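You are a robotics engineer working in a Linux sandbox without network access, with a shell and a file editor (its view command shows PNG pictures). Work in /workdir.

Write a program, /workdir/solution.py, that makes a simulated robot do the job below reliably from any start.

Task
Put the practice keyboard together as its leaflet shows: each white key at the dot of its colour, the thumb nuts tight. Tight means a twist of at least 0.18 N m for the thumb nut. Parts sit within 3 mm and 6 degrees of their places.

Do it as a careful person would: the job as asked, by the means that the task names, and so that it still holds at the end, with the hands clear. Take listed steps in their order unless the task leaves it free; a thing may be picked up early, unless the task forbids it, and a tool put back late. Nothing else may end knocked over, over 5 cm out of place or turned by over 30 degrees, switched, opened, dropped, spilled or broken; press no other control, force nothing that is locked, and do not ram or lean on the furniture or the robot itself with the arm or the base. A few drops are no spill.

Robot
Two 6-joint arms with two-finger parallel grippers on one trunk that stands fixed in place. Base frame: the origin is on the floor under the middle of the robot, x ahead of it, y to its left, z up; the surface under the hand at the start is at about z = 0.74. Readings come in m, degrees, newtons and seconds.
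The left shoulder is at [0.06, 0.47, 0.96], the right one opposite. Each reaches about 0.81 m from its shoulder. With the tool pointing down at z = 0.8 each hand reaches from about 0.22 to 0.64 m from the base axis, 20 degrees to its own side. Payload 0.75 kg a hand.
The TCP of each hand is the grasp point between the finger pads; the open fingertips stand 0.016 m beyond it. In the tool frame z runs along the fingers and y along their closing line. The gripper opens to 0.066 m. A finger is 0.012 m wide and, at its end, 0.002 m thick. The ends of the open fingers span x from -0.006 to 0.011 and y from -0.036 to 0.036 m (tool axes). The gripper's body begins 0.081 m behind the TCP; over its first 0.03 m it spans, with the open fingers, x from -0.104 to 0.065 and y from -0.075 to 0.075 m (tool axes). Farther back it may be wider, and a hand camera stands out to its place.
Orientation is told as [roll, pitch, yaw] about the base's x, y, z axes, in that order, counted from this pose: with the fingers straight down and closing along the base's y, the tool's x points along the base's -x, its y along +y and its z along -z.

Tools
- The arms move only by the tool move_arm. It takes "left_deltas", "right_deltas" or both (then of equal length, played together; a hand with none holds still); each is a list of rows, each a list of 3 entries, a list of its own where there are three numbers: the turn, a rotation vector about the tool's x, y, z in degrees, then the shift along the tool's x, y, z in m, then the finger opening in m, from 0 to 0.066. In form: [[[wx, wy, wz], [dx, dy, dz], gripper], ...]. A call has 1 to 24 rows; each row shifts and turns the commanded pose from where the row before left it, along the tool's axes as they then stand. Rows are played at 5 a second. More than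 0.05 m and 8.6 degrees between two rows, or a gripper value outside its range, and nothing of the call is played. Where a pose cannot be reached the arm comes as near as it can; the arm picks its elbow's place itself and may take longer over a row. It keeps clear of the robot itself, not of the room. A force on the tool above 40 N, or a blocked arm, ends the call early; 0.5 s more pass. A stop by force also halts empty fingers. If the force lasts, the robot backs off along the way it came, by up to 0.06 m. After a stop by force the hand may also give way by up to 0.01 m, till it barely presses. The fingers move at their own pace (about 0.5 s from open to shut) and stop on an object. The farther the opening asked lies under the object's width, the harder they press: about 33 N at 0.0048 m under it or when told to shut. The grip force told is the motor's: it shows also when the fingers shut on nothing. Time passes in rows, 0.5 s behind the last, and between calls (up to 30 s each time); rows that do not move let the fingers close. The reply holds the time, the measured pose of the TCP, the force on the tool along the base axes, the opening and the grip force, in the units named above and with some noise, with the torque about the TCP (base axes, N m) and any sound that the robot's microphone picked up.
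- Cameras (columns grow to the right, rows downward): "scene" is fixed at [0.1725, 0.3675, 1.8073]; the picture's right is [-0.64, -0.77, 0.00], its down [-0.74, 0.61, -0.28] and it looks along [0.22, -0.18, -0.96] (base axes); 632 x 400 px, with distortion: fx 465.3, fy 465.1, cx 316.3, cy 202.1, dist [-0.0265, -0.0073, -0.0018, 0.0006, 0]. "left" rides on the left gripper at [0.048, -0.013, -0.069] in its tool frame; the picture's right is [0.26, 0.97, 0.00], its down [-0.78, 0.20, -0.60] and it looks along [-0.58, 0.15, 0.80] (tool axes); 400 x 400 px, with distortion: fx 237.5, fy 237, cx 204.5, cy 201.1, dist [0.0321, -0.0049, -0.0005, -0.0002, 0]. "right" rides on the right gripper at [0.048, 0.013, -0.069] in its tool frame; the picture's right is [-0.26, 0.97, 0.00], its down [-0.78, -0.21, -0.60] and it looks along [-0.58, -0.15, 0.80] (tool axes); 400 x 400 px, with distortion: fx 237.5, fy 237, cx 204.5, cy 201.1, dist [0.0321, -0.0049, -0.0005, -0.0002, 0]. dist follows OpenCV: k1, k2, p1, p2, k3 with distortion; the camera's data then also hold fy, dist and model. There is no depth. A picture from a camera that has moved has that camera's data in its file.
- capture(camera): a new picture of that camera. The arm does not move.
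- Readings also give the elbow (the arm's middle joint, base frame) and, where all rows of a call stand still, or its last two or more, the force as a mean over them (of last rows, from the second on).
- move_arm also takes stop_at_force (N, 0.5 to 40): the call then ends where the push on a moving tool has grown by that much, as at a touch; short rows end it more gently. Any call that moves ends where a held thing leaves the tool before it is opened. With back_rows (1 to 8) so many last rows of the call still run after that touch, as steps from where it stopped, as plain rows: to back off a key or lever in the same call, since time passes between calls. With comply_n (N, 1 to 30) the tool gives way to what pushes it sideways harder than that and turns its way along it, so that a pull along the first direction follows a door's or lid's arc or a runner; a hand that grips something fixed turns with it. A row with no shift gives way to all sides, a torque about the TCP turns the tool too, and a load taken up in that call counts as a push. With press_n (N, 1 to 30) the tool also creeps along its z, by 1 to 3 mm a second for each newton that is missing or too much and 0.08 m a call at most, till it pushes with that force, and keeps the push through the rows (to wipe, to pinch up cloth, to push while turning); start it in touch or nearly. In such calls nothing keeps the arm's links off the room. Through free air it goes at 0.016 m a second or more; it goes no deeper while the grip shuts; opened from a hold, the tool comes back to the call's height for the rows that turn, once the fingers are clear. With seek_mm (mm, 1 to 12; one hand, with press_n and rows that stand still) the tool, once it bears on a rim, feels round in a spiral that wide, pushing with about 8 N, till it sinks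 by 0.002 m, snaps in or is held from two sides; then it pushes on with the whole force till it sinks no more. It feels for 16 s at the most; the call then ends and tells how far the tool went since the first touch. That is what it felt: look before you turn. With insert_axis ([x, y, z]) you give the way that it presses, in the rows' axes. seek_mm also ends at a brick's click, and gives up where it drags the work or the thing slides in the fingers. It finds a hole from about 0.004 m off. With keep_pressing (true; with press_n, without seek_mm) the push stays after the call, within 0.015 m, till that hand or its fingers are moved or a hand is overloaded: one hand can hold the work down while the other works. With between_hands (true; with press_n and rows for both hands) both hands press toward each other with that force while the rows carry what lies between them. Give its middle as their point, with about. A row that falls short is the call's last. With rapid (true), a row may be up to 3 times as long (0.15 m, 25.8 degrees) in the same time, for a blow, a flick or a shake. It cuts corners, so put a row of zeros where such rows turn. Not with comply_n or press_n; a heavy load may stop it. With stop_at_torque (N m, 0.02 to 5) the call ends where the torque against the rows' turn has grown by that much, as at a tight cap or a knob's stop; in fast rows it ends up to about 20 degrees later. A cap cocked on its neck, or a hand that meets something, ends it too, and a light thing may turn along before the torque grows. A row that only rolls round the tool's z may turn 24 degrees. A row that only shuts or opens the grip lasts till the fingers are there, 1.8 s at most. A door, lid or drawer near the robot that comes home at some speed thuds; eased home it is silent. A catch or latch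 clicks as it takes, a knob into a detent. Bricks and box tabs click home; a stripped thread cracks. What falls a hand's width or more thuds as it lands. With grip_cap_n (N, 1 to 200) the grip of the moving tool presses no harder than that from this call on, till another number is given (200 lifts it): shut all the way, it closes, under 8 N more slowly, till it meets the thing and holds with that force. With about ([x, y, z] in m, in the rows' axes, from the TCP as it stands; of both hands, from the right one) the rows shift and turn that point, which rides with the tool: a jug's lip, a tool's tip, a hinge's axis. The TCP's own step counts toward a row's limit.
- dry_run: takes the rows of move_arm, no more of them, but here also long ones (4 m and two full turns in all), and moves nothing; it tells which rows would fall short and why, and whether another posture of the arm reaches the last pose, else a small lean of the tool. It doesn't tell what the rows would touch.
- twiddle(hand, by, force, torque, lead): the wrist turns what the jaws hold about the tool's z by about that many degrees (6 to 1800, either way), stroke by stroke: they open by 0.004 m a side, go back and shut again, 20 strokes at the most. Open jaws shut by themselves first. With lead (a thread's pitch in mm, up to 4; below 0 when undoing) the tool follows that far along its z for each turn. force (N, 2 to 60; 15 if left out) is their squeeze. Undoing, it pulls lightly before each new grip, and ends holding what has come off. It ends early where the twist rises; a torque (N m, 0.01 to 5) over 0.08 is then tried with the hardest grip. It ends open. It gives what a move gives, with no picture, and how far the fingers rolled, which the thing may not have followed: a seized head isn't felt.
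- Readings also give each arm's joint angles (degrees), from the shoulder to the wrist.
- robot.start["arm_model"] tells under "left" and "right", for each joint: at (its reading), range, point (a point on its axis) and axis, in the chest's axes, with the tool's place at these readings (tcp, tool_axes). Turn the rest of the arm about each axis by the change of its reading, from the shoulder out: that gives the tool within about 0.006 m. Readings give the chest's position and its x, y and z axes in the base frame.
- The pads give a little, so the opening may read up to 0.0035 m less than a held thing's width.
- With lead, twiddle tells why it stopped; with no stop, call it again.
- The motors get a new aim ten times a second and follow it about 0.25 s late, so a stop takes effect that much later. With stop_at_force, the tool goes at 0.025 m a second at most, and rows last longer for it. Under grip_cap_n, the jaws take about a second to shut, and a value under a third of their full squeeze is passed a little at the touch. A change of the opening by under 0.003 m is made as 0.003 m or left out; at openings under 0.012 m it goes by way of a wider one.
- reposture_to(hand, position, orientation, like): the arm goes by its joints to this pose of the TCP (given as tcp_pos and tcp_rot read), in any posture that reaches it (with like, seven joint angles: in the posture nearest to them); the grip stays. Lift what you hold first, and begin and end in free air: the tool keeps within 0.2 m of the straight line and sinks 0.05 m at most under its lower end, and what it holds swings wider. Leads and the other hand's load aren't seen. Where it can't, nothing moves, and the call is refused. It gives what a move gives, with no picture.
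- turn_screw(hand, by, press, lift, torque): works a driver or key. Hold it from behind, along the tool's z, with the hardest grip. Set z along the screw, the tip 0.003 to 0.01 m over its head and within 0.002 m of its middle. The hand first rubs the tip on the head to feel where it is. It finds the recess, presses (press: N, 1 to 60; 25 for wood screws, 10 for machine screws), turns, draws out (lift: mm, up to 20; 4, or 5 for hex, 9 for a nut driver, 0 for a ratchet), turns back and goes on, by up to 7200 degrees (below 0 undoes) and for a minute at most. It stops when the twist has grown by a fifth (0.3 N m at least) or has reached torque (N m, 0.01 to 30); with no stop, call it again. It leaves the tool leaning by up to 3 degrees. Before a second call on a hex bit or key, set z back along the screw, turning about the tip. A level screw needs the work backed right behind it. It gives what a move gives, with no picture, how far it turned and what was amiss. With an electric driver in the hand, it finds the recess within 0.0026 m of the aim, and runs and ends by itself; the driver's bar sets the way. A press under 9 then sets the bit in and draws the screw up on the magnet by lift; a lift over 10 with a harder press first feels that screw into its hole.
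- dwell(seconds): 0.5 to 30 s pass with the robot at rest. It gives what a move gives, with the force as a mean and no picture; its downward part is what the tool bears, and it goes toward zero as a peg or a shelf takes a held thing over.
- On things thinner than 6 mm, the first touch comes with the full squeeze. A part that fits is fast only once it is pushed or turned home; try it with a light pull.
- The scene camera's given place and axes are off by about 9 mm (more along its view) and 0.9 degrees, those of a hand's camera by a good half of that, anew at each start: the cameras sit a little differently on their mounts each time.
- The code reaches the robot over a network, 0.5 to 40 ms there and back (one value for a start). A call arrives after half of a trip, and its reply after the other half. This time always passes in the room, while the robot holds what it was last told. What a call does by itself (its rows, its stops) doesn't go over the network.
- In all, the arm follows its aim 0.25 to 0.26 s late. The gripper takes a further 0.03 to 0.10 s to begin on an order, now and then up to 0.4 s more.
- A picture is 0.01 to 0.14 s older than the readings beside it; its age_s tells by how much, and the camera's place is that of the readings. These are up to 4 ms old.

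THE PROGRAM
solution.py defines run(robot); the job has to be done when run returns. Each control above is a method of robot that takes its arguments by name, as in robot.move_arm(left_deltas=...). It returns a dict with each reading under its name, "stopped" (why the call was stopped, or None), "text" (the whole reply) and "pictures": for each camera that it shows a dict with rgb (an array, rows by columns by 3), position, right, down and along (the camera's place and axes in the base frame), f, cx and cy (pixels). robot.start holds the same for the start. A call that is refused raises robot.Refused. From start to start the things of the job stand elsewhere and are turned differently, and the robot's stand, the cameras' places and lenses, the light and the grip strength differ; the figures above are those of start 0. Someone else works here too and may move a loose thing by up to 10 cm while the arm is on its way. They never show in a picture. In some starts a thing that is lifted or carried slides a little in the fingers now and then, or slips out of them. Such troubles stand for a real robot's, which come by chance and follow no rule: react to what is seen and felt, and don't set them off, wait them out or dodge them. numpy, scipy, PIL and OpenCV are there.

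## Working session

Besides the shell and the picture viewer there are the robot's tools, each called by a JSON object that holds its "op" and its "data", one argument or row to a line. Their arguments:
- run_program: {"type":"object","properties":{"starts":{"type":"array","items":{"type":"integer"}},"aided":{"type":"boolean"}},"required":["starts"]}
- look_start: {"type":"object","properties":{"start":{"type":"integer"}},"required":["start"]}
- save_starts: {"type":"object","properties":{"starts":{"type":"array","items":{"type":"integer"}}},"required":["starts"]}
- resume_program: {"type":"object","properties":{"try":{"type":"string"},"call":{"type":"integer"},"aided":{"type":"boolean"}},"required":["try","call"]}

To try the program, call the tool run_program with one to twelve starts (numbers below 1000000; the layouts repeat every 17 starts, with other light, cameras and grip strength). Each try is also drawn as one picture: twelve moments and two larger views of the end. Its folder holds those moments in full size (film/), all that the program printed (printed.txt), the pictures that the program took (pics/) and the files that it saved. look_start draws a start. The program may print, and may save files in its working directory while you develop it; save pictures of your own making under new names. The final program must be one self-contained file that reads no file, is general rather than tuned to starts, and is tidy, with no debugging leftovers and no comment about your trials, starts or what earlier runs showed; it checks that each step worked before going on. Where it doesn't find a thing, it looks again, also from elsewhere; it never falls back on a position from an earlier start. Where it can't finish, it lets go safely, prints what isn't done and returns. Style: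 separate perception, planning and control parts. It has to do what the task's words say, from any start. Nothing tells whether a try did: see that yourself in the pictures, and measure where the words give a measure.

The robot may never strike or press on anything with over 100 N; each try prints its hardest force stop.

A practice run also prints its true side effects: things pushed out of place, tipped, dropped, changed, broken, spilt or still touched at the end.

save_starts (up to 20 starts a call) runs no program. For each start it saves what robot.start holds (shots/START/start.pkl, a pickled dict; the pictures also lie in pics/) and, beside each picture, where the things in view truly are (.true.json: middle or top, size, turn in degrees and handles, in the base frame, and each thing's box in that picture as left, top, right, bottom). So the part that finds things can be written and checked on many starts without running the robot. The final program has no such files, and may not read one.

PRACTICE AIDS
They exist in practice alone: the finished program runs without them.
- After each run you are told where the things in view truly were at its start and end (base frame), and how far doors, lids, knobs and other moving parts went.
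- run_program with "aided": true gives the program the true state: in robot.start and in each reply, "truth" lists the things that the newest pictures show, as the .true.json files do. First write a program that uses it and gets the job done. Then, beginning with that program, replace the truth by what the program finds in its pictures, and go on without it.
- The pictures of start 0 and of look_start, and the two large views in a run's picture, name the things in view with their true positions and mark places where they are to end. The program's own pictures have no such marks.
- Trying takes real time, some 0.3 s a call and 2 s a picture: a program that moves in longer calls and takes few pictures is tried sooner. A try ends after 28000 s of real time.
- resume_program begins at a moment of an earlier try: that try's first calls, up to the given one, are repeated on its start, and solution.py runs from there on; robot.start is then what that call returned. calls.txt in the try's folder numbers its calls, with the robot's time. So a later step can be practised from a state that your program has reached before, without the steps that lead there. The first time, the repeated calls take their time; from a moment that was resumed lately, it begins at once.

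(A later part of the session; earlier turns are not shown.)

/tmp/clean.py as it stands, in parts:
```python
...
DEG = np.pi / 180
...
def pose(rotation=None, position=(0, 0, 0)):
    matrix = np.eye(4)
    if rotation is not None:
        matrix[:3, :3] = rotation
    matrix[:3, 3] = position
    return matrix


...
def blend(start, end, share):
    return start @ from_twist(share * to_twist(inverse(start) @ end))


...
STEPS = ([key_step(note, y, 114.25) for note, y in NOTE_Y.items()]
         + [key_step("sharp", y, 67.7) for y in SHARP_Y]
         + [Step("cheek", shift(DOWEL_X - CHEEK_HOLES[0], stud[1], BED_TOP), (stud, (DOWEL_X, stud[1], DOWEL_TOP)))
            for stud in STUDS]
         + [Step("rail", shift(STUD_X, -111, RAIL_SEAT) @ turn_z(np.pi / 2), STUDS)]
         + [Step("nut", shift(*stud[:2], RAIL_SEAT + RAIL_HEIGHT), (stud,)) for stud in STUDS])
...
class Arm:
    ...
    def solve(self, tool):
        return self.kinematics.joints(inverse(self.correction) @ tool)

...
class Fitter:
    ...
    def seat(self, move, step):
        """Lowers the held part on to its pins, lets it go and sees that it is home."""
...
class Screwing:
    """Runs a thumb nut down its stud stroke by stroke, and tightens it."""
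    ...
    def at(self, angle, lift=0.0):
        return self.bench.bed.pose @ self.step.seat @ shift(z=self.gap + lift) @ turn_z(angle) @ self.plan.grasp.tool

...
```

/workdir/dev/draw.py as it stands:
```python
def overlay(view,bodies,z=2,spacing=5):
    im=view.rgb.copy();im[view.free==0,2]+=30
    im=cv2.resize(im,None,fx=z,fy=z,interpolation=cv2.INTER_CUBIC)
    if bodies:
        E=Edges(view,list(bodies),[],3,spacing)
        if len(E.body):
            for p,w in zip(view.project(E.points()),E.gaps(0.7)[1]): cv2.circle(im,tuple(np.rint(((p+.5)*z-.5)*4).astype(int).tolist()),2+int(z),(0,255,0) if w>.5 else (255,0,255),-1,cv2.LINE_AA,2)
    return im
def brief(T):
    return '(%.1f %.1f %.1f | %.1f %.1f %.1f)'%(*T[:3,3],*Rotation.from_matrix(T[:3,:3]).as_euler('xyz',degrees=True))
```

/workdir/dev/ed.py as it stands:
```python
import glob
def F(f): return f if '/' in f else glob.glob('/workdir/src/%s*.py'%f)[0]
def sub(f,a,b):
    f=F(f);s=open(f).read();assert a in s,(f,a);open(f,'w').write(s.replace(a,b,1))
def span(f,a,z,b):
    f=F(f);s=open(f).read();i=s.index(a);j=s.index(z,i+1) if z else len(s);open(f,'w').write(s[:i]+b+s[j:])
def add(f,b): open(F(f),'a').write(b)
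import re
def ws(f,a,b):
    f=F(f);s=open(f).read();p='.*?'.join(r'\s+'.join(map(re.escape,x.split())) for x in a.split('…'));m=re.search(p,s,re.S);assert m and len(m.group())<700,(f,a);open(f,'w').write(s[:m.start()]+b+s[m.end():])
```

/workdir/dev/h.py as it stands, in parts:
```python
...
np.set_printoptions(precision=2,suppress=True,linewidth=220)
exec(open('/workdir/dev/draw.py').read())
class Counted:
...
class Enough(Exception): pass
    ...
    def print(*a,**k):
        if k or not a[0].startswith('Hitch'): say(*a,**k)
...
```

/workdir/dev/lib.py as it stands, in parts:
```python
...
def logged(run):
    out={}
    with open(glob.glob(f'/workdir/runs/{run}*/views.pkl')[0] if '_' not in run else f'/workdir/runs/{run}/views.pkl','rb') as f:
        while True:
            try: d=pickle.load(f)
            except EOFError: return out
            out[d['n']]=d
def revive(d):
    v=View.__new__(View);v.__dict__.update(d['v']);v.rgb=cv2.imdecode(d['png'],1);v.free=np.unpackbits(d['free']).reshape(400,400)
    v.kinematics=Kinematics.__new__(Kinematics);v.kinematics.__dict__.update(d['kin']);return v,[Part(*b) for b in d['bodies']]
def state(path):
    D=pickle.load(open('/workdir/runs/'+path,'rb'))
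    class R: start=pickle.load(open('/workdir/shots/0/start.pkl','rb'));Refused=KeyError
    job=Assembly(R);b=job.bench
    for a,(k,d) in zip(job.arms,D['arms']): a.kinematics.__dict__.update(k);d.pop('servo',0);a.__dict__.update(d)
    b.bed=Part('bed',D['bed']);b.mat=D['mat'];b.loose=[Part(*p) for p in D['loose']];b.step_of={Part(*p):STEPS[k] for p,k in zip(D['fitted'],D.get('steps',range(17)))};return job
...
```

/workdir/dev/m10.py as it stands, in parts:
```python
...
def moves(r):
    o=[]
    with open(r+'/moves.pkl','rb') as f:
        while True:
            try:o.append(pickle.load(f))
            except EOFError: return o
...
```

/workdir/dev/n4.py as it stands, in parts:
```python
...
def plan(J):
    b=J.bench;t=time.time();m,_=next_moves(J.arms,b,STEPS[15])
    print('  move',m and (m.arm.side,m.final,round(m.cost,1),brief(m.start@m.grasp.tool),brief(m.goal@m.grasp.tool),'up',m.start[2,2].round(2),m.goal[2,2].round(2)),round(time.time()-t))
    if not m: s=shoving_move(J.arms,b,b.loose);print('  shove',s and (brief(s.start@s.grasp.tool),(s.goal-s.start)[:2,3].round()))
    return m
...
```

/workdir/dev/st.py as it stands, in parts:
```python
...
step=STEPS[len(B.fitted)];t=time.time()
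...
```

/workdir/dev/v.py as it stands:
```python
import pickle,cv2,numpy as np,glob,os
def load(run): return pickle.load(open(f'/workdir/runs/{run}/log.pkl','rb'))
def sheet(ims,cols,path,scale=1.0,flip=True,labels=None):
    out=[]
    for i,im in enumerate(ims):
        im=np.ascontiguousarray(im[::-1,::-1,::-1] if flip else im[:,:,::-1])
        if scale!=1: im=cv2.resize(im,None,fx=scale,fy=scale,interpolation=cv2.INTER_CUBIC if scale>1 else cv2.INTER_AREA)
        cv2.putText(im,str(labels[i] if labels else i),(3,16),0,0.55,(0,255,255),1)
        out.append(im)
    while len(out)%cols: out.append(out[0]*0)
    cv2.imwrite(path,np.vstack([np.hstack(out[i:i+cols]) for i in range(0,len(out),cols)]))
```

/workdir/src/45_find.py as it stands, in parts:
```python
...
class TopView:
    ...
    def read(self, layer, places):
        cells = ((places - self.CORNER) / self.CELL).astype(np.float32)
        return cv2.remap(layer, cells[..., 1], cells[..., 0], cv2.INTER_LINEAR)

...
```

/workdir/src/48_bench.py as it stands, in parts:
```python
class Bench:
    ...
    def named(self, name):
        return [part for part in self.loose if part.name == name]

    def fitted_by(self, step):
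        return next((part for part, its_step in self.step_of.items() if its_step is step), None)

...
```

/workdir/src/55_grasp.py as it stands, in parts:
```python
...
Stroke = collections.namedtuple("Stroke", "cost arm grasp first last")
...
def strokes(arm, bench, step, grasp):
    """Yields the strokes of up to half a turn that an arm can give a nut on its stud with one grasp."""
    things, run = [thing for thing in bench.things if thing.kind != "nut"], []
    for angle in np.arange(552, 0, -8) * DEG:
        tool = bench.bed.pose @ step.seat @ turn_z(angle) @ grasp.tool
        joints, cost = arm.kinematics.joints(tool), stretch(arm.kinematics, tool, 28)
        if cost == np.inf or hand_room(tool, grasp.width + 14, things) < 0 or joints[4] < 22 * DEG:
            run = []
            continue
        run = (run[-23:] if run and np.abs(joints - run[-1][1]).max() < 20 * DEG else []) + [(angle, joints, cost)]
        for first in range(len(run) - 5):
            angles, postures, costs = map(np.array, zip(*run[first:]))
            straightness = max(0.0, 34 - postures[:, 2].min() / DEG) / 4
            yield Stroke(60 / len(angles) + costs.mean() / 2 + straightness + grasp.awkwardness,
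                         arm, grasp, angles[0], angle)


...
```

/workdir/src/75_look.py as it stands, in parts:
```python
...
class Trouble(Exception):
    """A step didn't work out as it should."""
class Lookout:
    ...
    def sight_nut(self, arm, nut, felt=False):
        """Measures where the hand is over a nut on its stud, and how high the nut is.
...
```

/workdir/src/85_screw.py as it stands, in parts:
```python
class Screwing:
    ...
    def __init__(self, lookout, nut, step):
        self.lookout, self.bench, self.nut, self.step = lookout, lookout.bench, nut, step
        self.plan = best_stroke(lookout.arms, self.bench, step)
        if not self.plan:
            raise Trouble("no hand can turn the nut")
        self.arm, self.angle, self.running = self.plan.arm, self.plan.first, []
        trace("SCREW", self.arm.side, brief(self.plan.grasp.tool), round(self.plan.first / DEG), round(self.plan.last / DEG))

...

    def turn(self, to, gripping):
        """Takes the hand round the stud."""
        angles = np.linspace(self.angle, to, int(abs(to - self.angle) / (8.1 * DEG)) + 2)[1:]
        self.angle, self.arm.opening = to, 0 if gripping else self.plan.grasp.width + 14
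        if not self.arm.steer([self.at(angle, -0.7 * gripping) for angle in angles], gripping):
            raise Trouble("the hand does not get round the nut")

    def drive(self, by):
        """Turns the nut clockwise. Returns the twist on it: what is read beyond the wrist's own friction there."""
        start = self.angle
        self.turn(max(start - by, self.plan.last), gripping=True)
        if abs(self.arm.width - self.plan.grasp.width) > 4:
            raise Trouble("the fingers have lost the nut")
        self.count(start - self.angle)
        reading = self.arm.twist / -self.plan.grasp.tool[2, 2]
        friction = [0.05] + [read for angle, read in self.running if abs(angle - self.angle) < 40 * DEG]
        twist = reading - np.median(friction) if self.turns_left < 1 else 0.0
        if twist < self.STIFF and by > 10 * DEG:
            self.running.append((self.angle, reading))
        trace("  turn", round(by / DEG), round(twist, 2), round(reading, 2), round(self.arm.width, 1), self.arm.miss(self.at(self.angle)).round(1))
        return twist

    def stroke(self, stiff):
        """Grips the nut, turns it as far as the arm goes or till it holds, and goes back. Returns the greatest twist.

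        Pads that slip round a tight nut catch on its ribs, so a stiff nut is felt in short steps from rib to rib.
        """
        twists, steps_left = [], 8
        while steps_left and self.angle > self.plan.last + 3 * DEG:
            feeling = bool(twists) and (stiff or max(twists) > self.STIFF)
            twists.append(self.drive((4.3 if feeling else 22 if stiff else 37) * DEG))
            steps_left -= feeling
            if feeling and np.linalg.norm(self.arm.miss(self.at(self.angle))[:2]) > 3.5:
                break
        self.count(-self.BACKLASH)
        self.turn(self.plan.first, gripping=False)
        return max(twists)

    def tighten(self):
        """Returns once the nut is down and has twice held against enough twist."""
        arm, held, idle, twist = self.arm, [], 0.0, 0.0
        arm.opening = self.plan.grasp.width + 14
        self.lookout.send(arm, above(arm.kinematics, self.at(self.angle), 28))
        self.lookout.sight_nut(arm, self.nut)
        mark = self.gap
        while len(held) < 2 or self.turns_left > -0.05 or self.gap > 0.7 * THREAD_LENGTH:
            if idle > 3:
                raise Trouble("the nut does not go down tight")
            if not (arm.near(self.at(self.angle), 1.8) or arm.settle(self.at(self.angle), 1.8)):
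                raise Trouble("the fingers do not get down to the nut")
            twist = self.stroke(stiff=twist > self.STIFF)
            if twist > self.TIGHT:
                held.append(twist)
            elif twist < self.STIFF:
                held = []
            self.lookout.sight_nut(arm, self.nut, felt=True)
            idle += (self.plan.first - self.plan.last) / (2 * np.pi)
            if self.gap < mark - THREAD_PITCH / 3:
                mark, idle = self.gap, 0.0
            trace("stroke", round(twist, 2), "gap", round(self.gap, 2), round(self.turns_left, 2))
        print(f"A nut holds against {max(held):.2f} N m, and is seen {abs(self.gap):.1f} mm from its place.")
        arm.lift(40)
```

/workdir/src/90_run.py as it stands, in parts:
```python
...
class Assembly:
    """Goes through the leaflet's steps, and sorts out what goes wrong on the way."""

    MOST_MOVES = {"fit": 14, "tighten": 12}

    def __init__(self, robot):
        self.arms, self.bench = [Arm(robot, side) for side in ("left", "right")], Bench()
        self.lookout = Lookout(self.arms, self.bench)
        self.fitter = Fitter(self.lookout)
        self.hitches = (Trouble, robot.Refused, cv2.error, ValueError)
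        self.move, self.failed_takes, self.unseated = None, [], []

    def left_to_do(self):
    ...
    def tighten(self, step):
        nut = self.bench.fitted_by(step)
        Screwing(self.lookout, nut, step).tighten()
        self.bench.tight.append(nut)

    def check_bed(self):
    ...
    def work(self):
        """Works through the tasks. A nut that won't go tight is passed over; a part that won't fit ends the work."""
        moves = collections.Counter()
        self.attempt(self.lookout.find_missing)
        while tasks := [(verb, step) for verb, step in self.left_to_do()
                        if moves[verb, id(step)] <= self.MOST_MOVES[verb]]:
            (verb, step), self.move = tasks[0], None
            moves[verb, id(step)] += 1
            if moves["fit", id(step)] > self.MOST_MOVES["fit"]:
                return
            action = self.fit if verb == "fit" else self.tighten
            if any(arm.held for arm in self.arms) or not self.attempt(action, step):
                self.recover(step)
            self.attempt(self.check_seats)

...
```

View /workdir/pics/p.png

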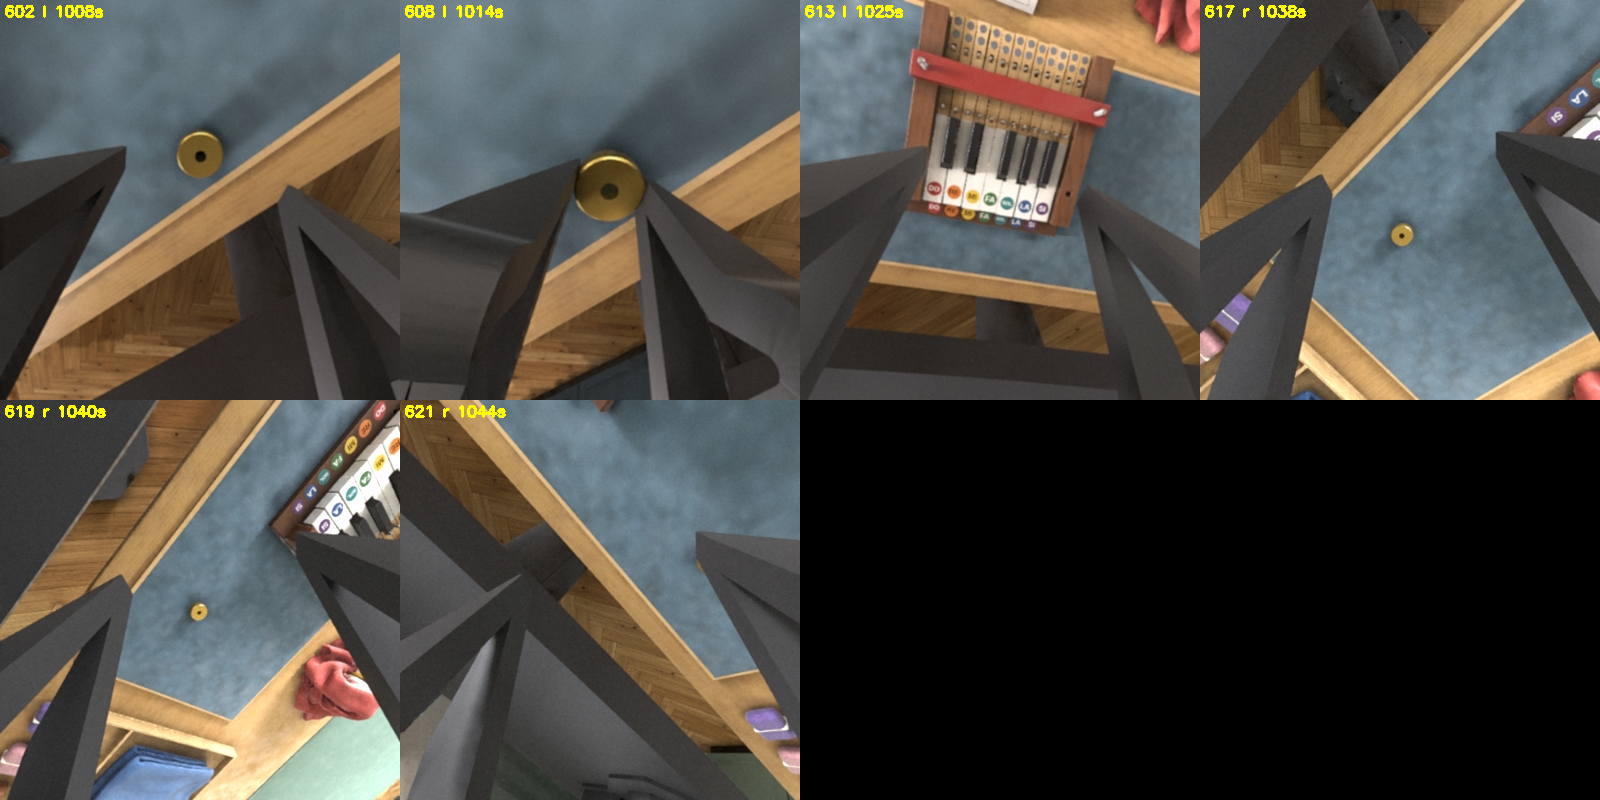

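```bash
cd /workdir; cat > /tmp/e2.py <<'E'
import sys; sys.path.insert(0,'/workdir/dev')
from ed import *
sub('85_screw','''    def turn(self, to, gripping):
''','''    def look(self, felt=False):
        """Looks at the nut, and leaves out the ends of the stroke that then turn out to be beyond reach."""
        self.lookout.sight_nut(self.arm, self.nut, felt)
        angles = [angle for angle in np.linspace(self.plan.first, self.plan.last, 21)
                  if all(self.arm.solve(self.at(angle, lift)) is not None for lift in (0, -0.7))]
        if not angles or angles[0] - angles[-1] < 24 * DEG:
            raise Trouble("the hand does not get round the nut")
        self.first, self.last, self.angle = angles[0], angles[-1], angles[0]

    def turn(self, to, gripping):
''')
sub('85_screw','''        self.arm, self.angle, self.running = self.plan.arm, self.plan.first, []
''','''        self.arm, self.first, self.last = self.plan.arm, self.plan.first, self.plan.last
        self.angle, self.running = self.first, []
''')
sub('85_screw','self.turn(max(start - by, self.plan.last), gripping=True)','self.turn(max(start - by, self.last), gripping=True)')
sub('85_screw','self.angle > self.plan.last + 3 * DEG','self.angle > self.last + 3 * DEG')
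sub('85_screw','self.turn(self.plan.first, gripping=False)','self.turn(self.first, gripping=False)')
sub('85_screw','        self.lookout.sight_nut(arm, self.nut)\n','        self.look()\n')
sub('85_screw','            self.lookout.sight_nut(arm, self.nut, felt=True)\n','            self.look(felt=True)\n')
sub('85_screw','idle += (self.plan.first - self.plan.last) / (2 * np.pi)','idle += (self.first - self.last) / (2 * np.pi)')
sub('90_run','''        nut = self.bench.fitted_by(step)
        Screwing(self.lookout, nut, step).tighten()
        self.bench.tight.append(nut)
''','''        screwing = Screwing(self.lookout, self.bench.fitted_by(step), step)
        try:
            screwing.tighten()
        except Trouble:
            screwing.arm.mishaps[id(screwing.plan.grasp)] += 1
            raise
        self.bench.tight.append(screwing.nut)
''')
sub('55_grasp','''            yield Stroke(60 / len(angles) + costs.mean() / 2 + straightness + grasp.awkwardness,
                         arm, grasp, angles[0], angle)
''','''            cost = 60 / len(angles) + costs.mean() / 2 + straightness + grasp.awkwardness + arm.mishaps[id(grasp)] / 4
            yield Stroke(cost, arm, grasp, angles[0], angle)
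''')
sub('90_run','''            moves[verb, id(step)] += 1
''','''            moves[verb, id(step)] += 1 if verb == "tighten" or self.bench.named(step.name) else self.SEARCH_EFFORT
''')
sub('90_run','''    MOST_MOVES = {"fit": 14, "tighten": 12}
''','''    # How many moves a task may take, and how many of them a search for a lost part counts for.
    MOST_MOVES, SEARCH_EFFORT = {"fit": 14, "tighten": 12}, 3
''')
E
python3 /tmp/e2.py; cat dev/rs.sh; cat dev/h.py; cat src/48_bench.py
```

```text
#!/bin/bash
# rs.sh RUNDIR CALL UPTO LIMIT_MINUTES [driver]: builds solution.py to resume
cd /workdir; ls runs/$1/state_$2.pkl && echo "STATE='$1/state_$2.pkl';UPTO=$3;LIMIT=$4" > /tmp/st.py && ./mk.sh dev/h.py /tmp/st.py dev/${5:-x8}.py; date

# ---------------- development harness
import pickle,time,traceback
np.set_printoptions(precision=2,suppress=True,linewidth=220)
exec(open('/workdir/dev/draw.py').read())
class Counted:
    n=0;hitches=0;clock=0;views=0
    def __init__(s,r): s.r=r;s.start=r.start;s.Refused=r.Refused
    def __getattr__(s,k):
        def f(**a):
            if time.time()-T0>60*globals().get('LIMIT',20) or os.path.exists('/tmp/stop'): trace('TIME LIMIT');raise Enough
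            Counted.n+=1;d=getattr(s.r,k)(**a);Counted.clock=d.get('clock',Counted.clock)
            odd=[l for l in d['text'].split('\n') if any(w in l.lower() for w in('sound','heard','thud','click','stop','reach','left the','slip','crack')) and 'so far' not in l]
            if k!='capture' and (odd or d.get('stopped')): trace('  !',k,d.get('stopped'),' / '.join(odd)[:400])
            return d
        return f
def trace(*a):
    Counted.hitches+=a[0]=='HITCH'
    with open('trace.txt','a') as f: print('%d %.0fs'%(Counted.n,Counted.clock),*a,file=f)
def trace_views(views,bodies,tag):
    for v in views: trace_view(v,bodies,tag,v is views[0])
def trace_view(view,bodies,tag,say=True):
    Counted.views+=1;say and trace('v%d'%Counted.views,tag)
    with open('views.pkl','ab') as f: pickle.dump(dict(n=Counted.views,tag=tag,png=cv2.imencode('.png',view.rgb)[1],free=np.packbits(view.free),v={k:getattr(view,k) for k in('gain','joints','focal','centre','distortion','pose')},kin=dict(view.kinematics.__dict__),bodies=[(b.name,b.pose) for b in bodies]),f)
def save_state(arms,bench,tag):
    trace('STATE',tag,'real %.0f cpu %.0f rss %.0f'%(time.time()-T0,time.process_time(),resource.getrusage(0).ru_maxrss/1e3))
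    pickle.dump(dict(arms=[(a.kinematics.__dict__,{k:getattr(a,k) for k in('gain','command','opening','last_opening','joints','width')}|dict(servo={k:v for k,v in a.servo.__dict__.items() if k!='kinematics'})) for a in arms],bed=bench.bed.pose,mat=bench.mat,loose=[(p.name,p.pose) for p in bench.loose],fitted=[(p.name,p.pose) for p in bench.fitted],tight=len(bench.tight),steps=[[id(s) for s in STEPS].index(id(x)) for x in bench.step_of.values()]),open('state_%d.pkl'%Counted.n,'wb'))
def load_state(robot,path):
    D=pickle.load(open('/workdir/runs/'+path,'rb'));Counted.n=int(path.split('_')[-1][:-4]);robot.start=pickle.load(open('/workdir/shots/0/start.pkl','rb'))
    job=Assembly(robot);b=job.bench
    for a,(k,d) in zip(job.arms,D['arms']): a.kinematics.__dict__.update(k);s=d.pop('servo',{});a.__dict__.update(d);a.servo.restart(a.kinematics.forward(a.command));a.servo.__dict__.update(s)
    b.bed=Part('bed',D['bed']);b.mat=D['mat'];b.loose=[Part(*p) for p in D['loose']];b.step_of={Part(*p):STEPS[k] for p,k in zip(D['fitted'],D.get('steps',range(17)))};b.tight=b.fitted[15:15+D.get('tight',0)]
    return job
import resource
T0=time.time();_run=run
class Enough(Exception): pass
def _saving(f):
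    def g(s,step):
        save_state(s.arms,s.bench,f.__name__+' '+step.name)
        done=len(s.bench.fitted)+len(s.bench.tight)
        if done>getattr(Counted,'done',-1): Counted.done=done;Counted.hitches=0
        if done>=globals().get('UPTO',99) or Counted.hitches>=globals().get('HITCHES',4): print('dev stop at',step.name);raise Enough
        return f(s,step)
    g.__name__=f.__name__;return g
Assembly.fit=_saving(Assembly.fit);Assembly.tighten=_saving(Assembly.tighten)
def run(robot):
    global print,T0
    T0=time.time();robot=Counted(robot);say=__builtins__['print'] if isinstance(__builtins__,dict) else __builtins__.print
    def print(*a,**k):
        if k or not a[0].startswith('Hitch'): say(*a,**k)
    try:
        if 'STATE' in globals(): job=load_state(robot,STATE);job.work();job.attempt(job.inspect);job.clear_hands();job.report()
        else: _run(robot)
    except Enough: pass
    except Exception: trace('CRASH',traceback.format_exc());print(traceback.format_exc()[-500:])
    trace('END','real %.0f cpu %.0f'%(time.time()-T0,time.process_time()))
_follow=Arm.follow
def _logged_follow(s,path,touching=False,**o):
    q0=s.joints.copy();ok=_follow(s,path,touching,**o)
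    with open('moves.txt','a') as f: print(Counted.n,s.side[0],len(path),'T'*touching,ok,'SURPRISE'*int(s.servo.surprised and not touching),'q',(s.joints/DEG).round(),'dq',((path[-1]-(path[-2] if len(path)>1 else q0))/DEG).round(2),'err',((s.joints-path[-1])/DEG).round(2),'miss',(s.kinematics.forward(path[-1])-s.kinematics.forward(s.joints))[:3,3].round(1),s.reply[s.side+'_ft_force'],s.reply[s.side+'_wrist_torque'],round(s.width,1),file=f)
    with open('moves.pkl','ab') as f: pickle.dump((Counted.n,s.side,ok,touching,s.held and s.held.name,q0,path[-2] if len(path)>1 else q0,path[-1],s.command,s.joints,len(path)),f)
    return ok
Arm.follow=_logged_follow
import random
START=int(os.getcwd().split('start')[-1]) if 'start' in os.getcwd() else 0
_rng=random.Random(START);_travel=Arm.travel;_dropped=collections.Counter()
def _faulty_travel(s,joints,ceiling):
    F=globals().get('FAULTS',{}).get(START,{})
    if s.held and s.holding and _dropped[s.held.kind]<F.get(s.held.kind,(0,0))[1] and _rng.random()<F[s.held.kind][0]:
        _dropped[s.held.kind]+=1
        s.correction=np.eye(4);st=way_over(s.kinematics,s.joints,joints,apply(s.hold,s.held.shape.corners),ceiling);u=_rng.uniform(0.1,1)
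        s.sweep(st[0],st[0]+u*(st[1]-st[0]));trace('INJECT',s.held.name,round(u,2),brief(s.tool));s.grip(s.width+6);s.grip(0);return False
    return _travel(s,joints,ceiling)
Arm.travel=_faulty_travel

class Bench:
    """What is known about the things on the table."""

    def __init__(self):
        self.bed, self.loose, self.step_of = None, [], {}
        self.mat, self.tight, self.turns = None, [], collections.Counter()

    @property
    def level(self):
        """The height of the mat."""
        return self.bed.pose[2, 3] if self.bed else TABLE + MAT_THICKNESS

    @property
    def fitted(self):
        return list(self.step_of)

    @property
    def things(self):
        return [self.bed] * bool(self.bed) + self.fitted + self.loose

    def apart_from(self, *parts):
        return [thing for thing in self.things if thing not in parts]

    def stand_ins(self):
        """Copies of the fitted parts that can serve as landmarks, and the play that each of them has on its pins."""
        copies = [Part(part.name, part.pose) for part in self.fitted]
        return copies, [resting([copy], 0.7, 0.4, lift=0.3, tilt=0.4) for copy in copies]

    def sliding(self, riders, distance):
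        """The freedom of the bed to have slid by about a distance, with what is fitted on it and with these riders."""
        return resting([self.bed] + self.fitted + riders, distance, distance / 3, lift=1e-3, tilt=1e-4)

    def named(self, name):
        return [part for part in self.loose if part.name == name]

    def fitted_by(self, step):
        return next((part for part, its_step in self.step_of.items() if its_step is step), None)

    def missing(self):
        names = [step.name for step in STEPS]
        for part in self.fitted + self.loose:
            names.remove(part.name)
        return names

    def admit(self, part):
        """Takes in a part that was found, if one of its name is missing and nothing else is in its place."""
        if part.name in self.missing() and not any(other is part or overlap(part, other) for other in self.things):
            self.loose.append(part)

    def take_as_fitted(self, part, step):
        part.pose = self.bed.pose @ step.seat @ shift(z=THREAD_LENGTH * (part.kind == "nut"))
        self.loose.remove(part)
        self.step_of[part] = step

    def take_as_loose(self, part):
        del self.step_of[part]
        self.loose.append(part)

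    def outline_mat(self, views):
        """Finds the mat's four corners."""
        top = TopView(views, self.level, self.things)
        blue = cv2.morphologyEx(np.uint8(top.odds["mat"] > 0.5), cv2.MORPH_OPEN, np.ones((4, 4), np.uint8))
        covered = blue.copy()
        for thing in self.things:
            cells = (apply(thing.pose, thing.shape.corners)[:, 1::-1] - top.CORNER[::-1]) / top.CELL
            cv2.polylines(covered, [cv2.convexHull(np.int32(cells))], True, 1, 12)
        labels = cv2.connectedComponents(covered)[1]
        corner = np.int32((apply(self.bed.pose, self.bed.shape.corners[0])[:2] - top.CORNER) / top.CELL)
        cells = np.argwhere((labels == labels[tuple(corner)]) & (blue > 0))
        bed_corners = apply(self.bed.pose, self.bed.shape.corners)[:, :2]
        points = cells * top.CELL + top.CORNER if len(cells) > 999 else bed_corners
        self.mat = cv2.boxPoints(cv2.minAreaRect(np.float32(points)))

    def inside_mat(self, points):
        """How far points lie inside the mat's edge."""
        inward = unit(self.mat.mean(0) - (self.mat + np.roll(self.mat, 1, 0)) / 2)
        return (points[..., :2] @ inward.T - (self.mat * inward).sum(1)).min(-1)

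    def floor(self, points):
        """The height of the mat, with its rim, or of the bare table at some points."""
        return self.level - MAT_THICKNESS * (self.inside_mat(points) < -8)

    def perched(self, part):
        """Whether a loose part lies on or leans against something else."""
        flat = apply(lying(part.shape, quarter_turns(part.pose)), part.shape.middle)[2]
        return part.middle[2] > self.level + flat + 7

    def on_offer(self, places):
        """How believable it is, from 0 to 1, that a part has its middle at these places."""
        outside = np.maximum(-self.inside_mat(places), 0)
        return np.where((outside < 190) & (places[:, 0] > 190), 1 - outside / 700, 0)
```

```bash
cd /workdir; cat > /tmp/e3.py <<'E'
import sys; sys.path.insert(0,'/workdir/dev')
from ed import *
sub('85_screw','''        self.first, self.last, self.angle = angles[0], angles[-1], angles[0]
''','''        self.plan, self.angle = self.plan._replace(first=angles[0], last=angles[-1]), angles[0]
''')
sub('85_screw','''        self.arm, self.first, self.last = self.plan.arm, self.plan.first, self.plan.last
        self.angle, self.running = self.first, []
''','''        self.arm, self.angle, self.running = self.plan.arm, self.plan.first, []
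''')
sub('85_screw','self.turn(max(start - by, self.last), gripping=True)','self.turn(max(start - by, self.plan.last), gripping=True)')
sub('85_screw','self.angle > self.last + 3 * DEG','self.angle > self.plan.last + 3 * DEG')
sub('85_screw','self.turn(self.first, gripping=False)','self.turn(self.plan.first, gripping=False)')
sub('85_screw','idle += (self.first - self.last) / (2 * np.pi)','idle += (self.plan.first - self.plan.last) / (2 * np.pi)')
E
python3 /tmp/e3.py; diff -r old/src_ctx13a src
cat > /tmp/t3.py <<'E'
exec(open('/workdir/dev/lib.py').read())
job=state('048_start737/state_961.pkl')
b=job.bench
step=STEPS[-1] if STEPS[-1].seat[1,3]<0 else STEPS[-2]
L=logged('048_start737')
for n in (289,291,293,299):
  for first in (None,296):
    s=Screwing(job.lookout,b.fitted_by(step),step)
    if first: s.plan=s.plan._replace(first=first*DEG)
    v,bodies=revive(L[n]); s.arm.joints=v.joints
    s.arm.picture=lambda v=v: v
    keep=[(p,p.pose.copy()) for p in b.things]
    s.look()
    print(n,s.plan.first/DEG,s.plan.last/DEG,s.gap,[s.arm.solve(blend(s.arm.tool,s.at(s.angle),u)) is not None for u in (.3,.6,1)])
    for p,T in keep: p.pose=T
E
python3 /tmp/t3.py
```

```text
diff -r old/src_ctx13a/55_grasp.py src/55_grasp.py
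344,345c344,345
<         if len(run) > 5:
<             _, postures, costs = map(np.array, zip(*run))
---
>         for first in range(len(run) - 5):
>             angles, postures, costs = map(np.array, zip(*run[first:]))
347,348c347,348
<             yield Stroke(60 / len(run) + costs.mean() / 2 + straightness + grasp.awkwardness,
<                          arm, grasp, run[0][0], angle)
---
>             cost = 60 / len(angles) + costs.mean() / 2 + straightness + grasp.awkwardness + arm.mishaps[id(grasp)] / 4
>             yield Stroke(cost, arm, grasp, angles[0], angle)
diff -r old/src_ctx13a/85_screw.py src/85_screw.py
33a34,42
>     def look(self, felt=False):
>         """Looks at the nut, and leaves out the ends of the stroke that then turn out to be beyond reach."""
>         self.lookout.sight_nut(self.arm, self.nut, felt)
>         angles = [angle for angle in np.linspace(self.plan.first, self.plan.last, 21)
>                   if all(self.arm.solve(self.at(angle, lift)) is not None for lift in (0, -0.7))]
>         if not angles or angles[0] - angles[-1] < 24 * DEG:
>             raise Trouble("the hand does not get round the nut")
>         self.plan, self.angle = self.plan._replace(first=angles[0], last=angles[-1]), angles[0]
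> 
77c86
<         self.lookout.sight_nut(arm, self.nut)
---
>         self.look()
89c98
<             self.lookout.sight_nut(arm, self.nut, felt=True)
---
>             self.look(felt=True)
diff -r old/src_ctx13a/90_run.py src/90_run.py
10c10,11
<     MOST_MOVES = {"fit": 14, "tighten": 12}
---
>     # How many moves a task may take, and how many of them a search for a lost part counts for.
>     MOST_MOVES, SEARCH_EFFORT = {"fit": 14, "tighten": 12}, 3
71,73c72,78
<         nut = self.bench.fitted_by(step)
<         Screwing(self.lookout, nut, step).tighten()
<         self.bench.tight.append(nut)
---
>         screwing = Screwing(self.lookout, self.bench.fitted_by(step), step)
>         try:
>             screwing.tighten()
>         except Trouble:
>             screwing.arm.mishaps[id(screwing.plan.grasp)] += 1
>             raise
>         self.bench.tight.append(screwing.nut)
119c124
<             moves[verb, id(step)] += 1
---
>             moves[verb, id(step)] += 1 if verb == "tighten" or self.bench.named(step.name) else self.SEARCH_EFFORTTraceback (most recent call last):
  File "/tmp/t3.py", line 13, in <module>
    s.look()
    ~~~~~~^^
  File "/workdir/src/85_screw.py", line 36, in look
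    self.lookout.sight_nut(self.arm, self.nut, felt)
    ~~~~~~~~~~~~~~~~~~~~~~^^^^^^^^^^^^^^^^^^^^^^^^^^
  File "/workdir/src/75_look.py", line 270, in sight_nut
    trace_view(view, [bench.bed] + bench.fitted, "nut %.2f all %.2f %s" % (support[nut].share, pooled(support.values()).share, brief(inverse(self.bench.bed.pose) @ nut.pose)))
    ^^^^^^^^^^
NameError: name 'trace_view' is not defined
```

```bash
cd /workdir; sed -i '1a trace_view=lambda *a: None' /tmp/t3.py; python3 /tmp/t3.py; python3 dev/final.py /workdir/solution.py; wc -l solution.py; grep -n "trace\|open(" solution.py | head; cp solution.py old/clean_049.py; cp -r src old/src_ctx14a
```

```text
289 288.0 152.0 1.4872408595580282 [True, True, True]
289 288.8 152.0 1.4872408595580282 [True, True, True]
291 288.0 152.0 1.358720793533621 [True, True, True]
291 288.8 152.0 1.358720793533621 [True, True, True]
293 288.0 152.0 1.266669698420742 [True, True, True]
293 288.8 152.0 1.266669698420742 [True, True, True]
299 288.0 152.0 1.309200059313639 [True, True, True]
299 288.8 152.0 1.309200059313639 [True, True, True]
2985 lines
2984 solution.py
```

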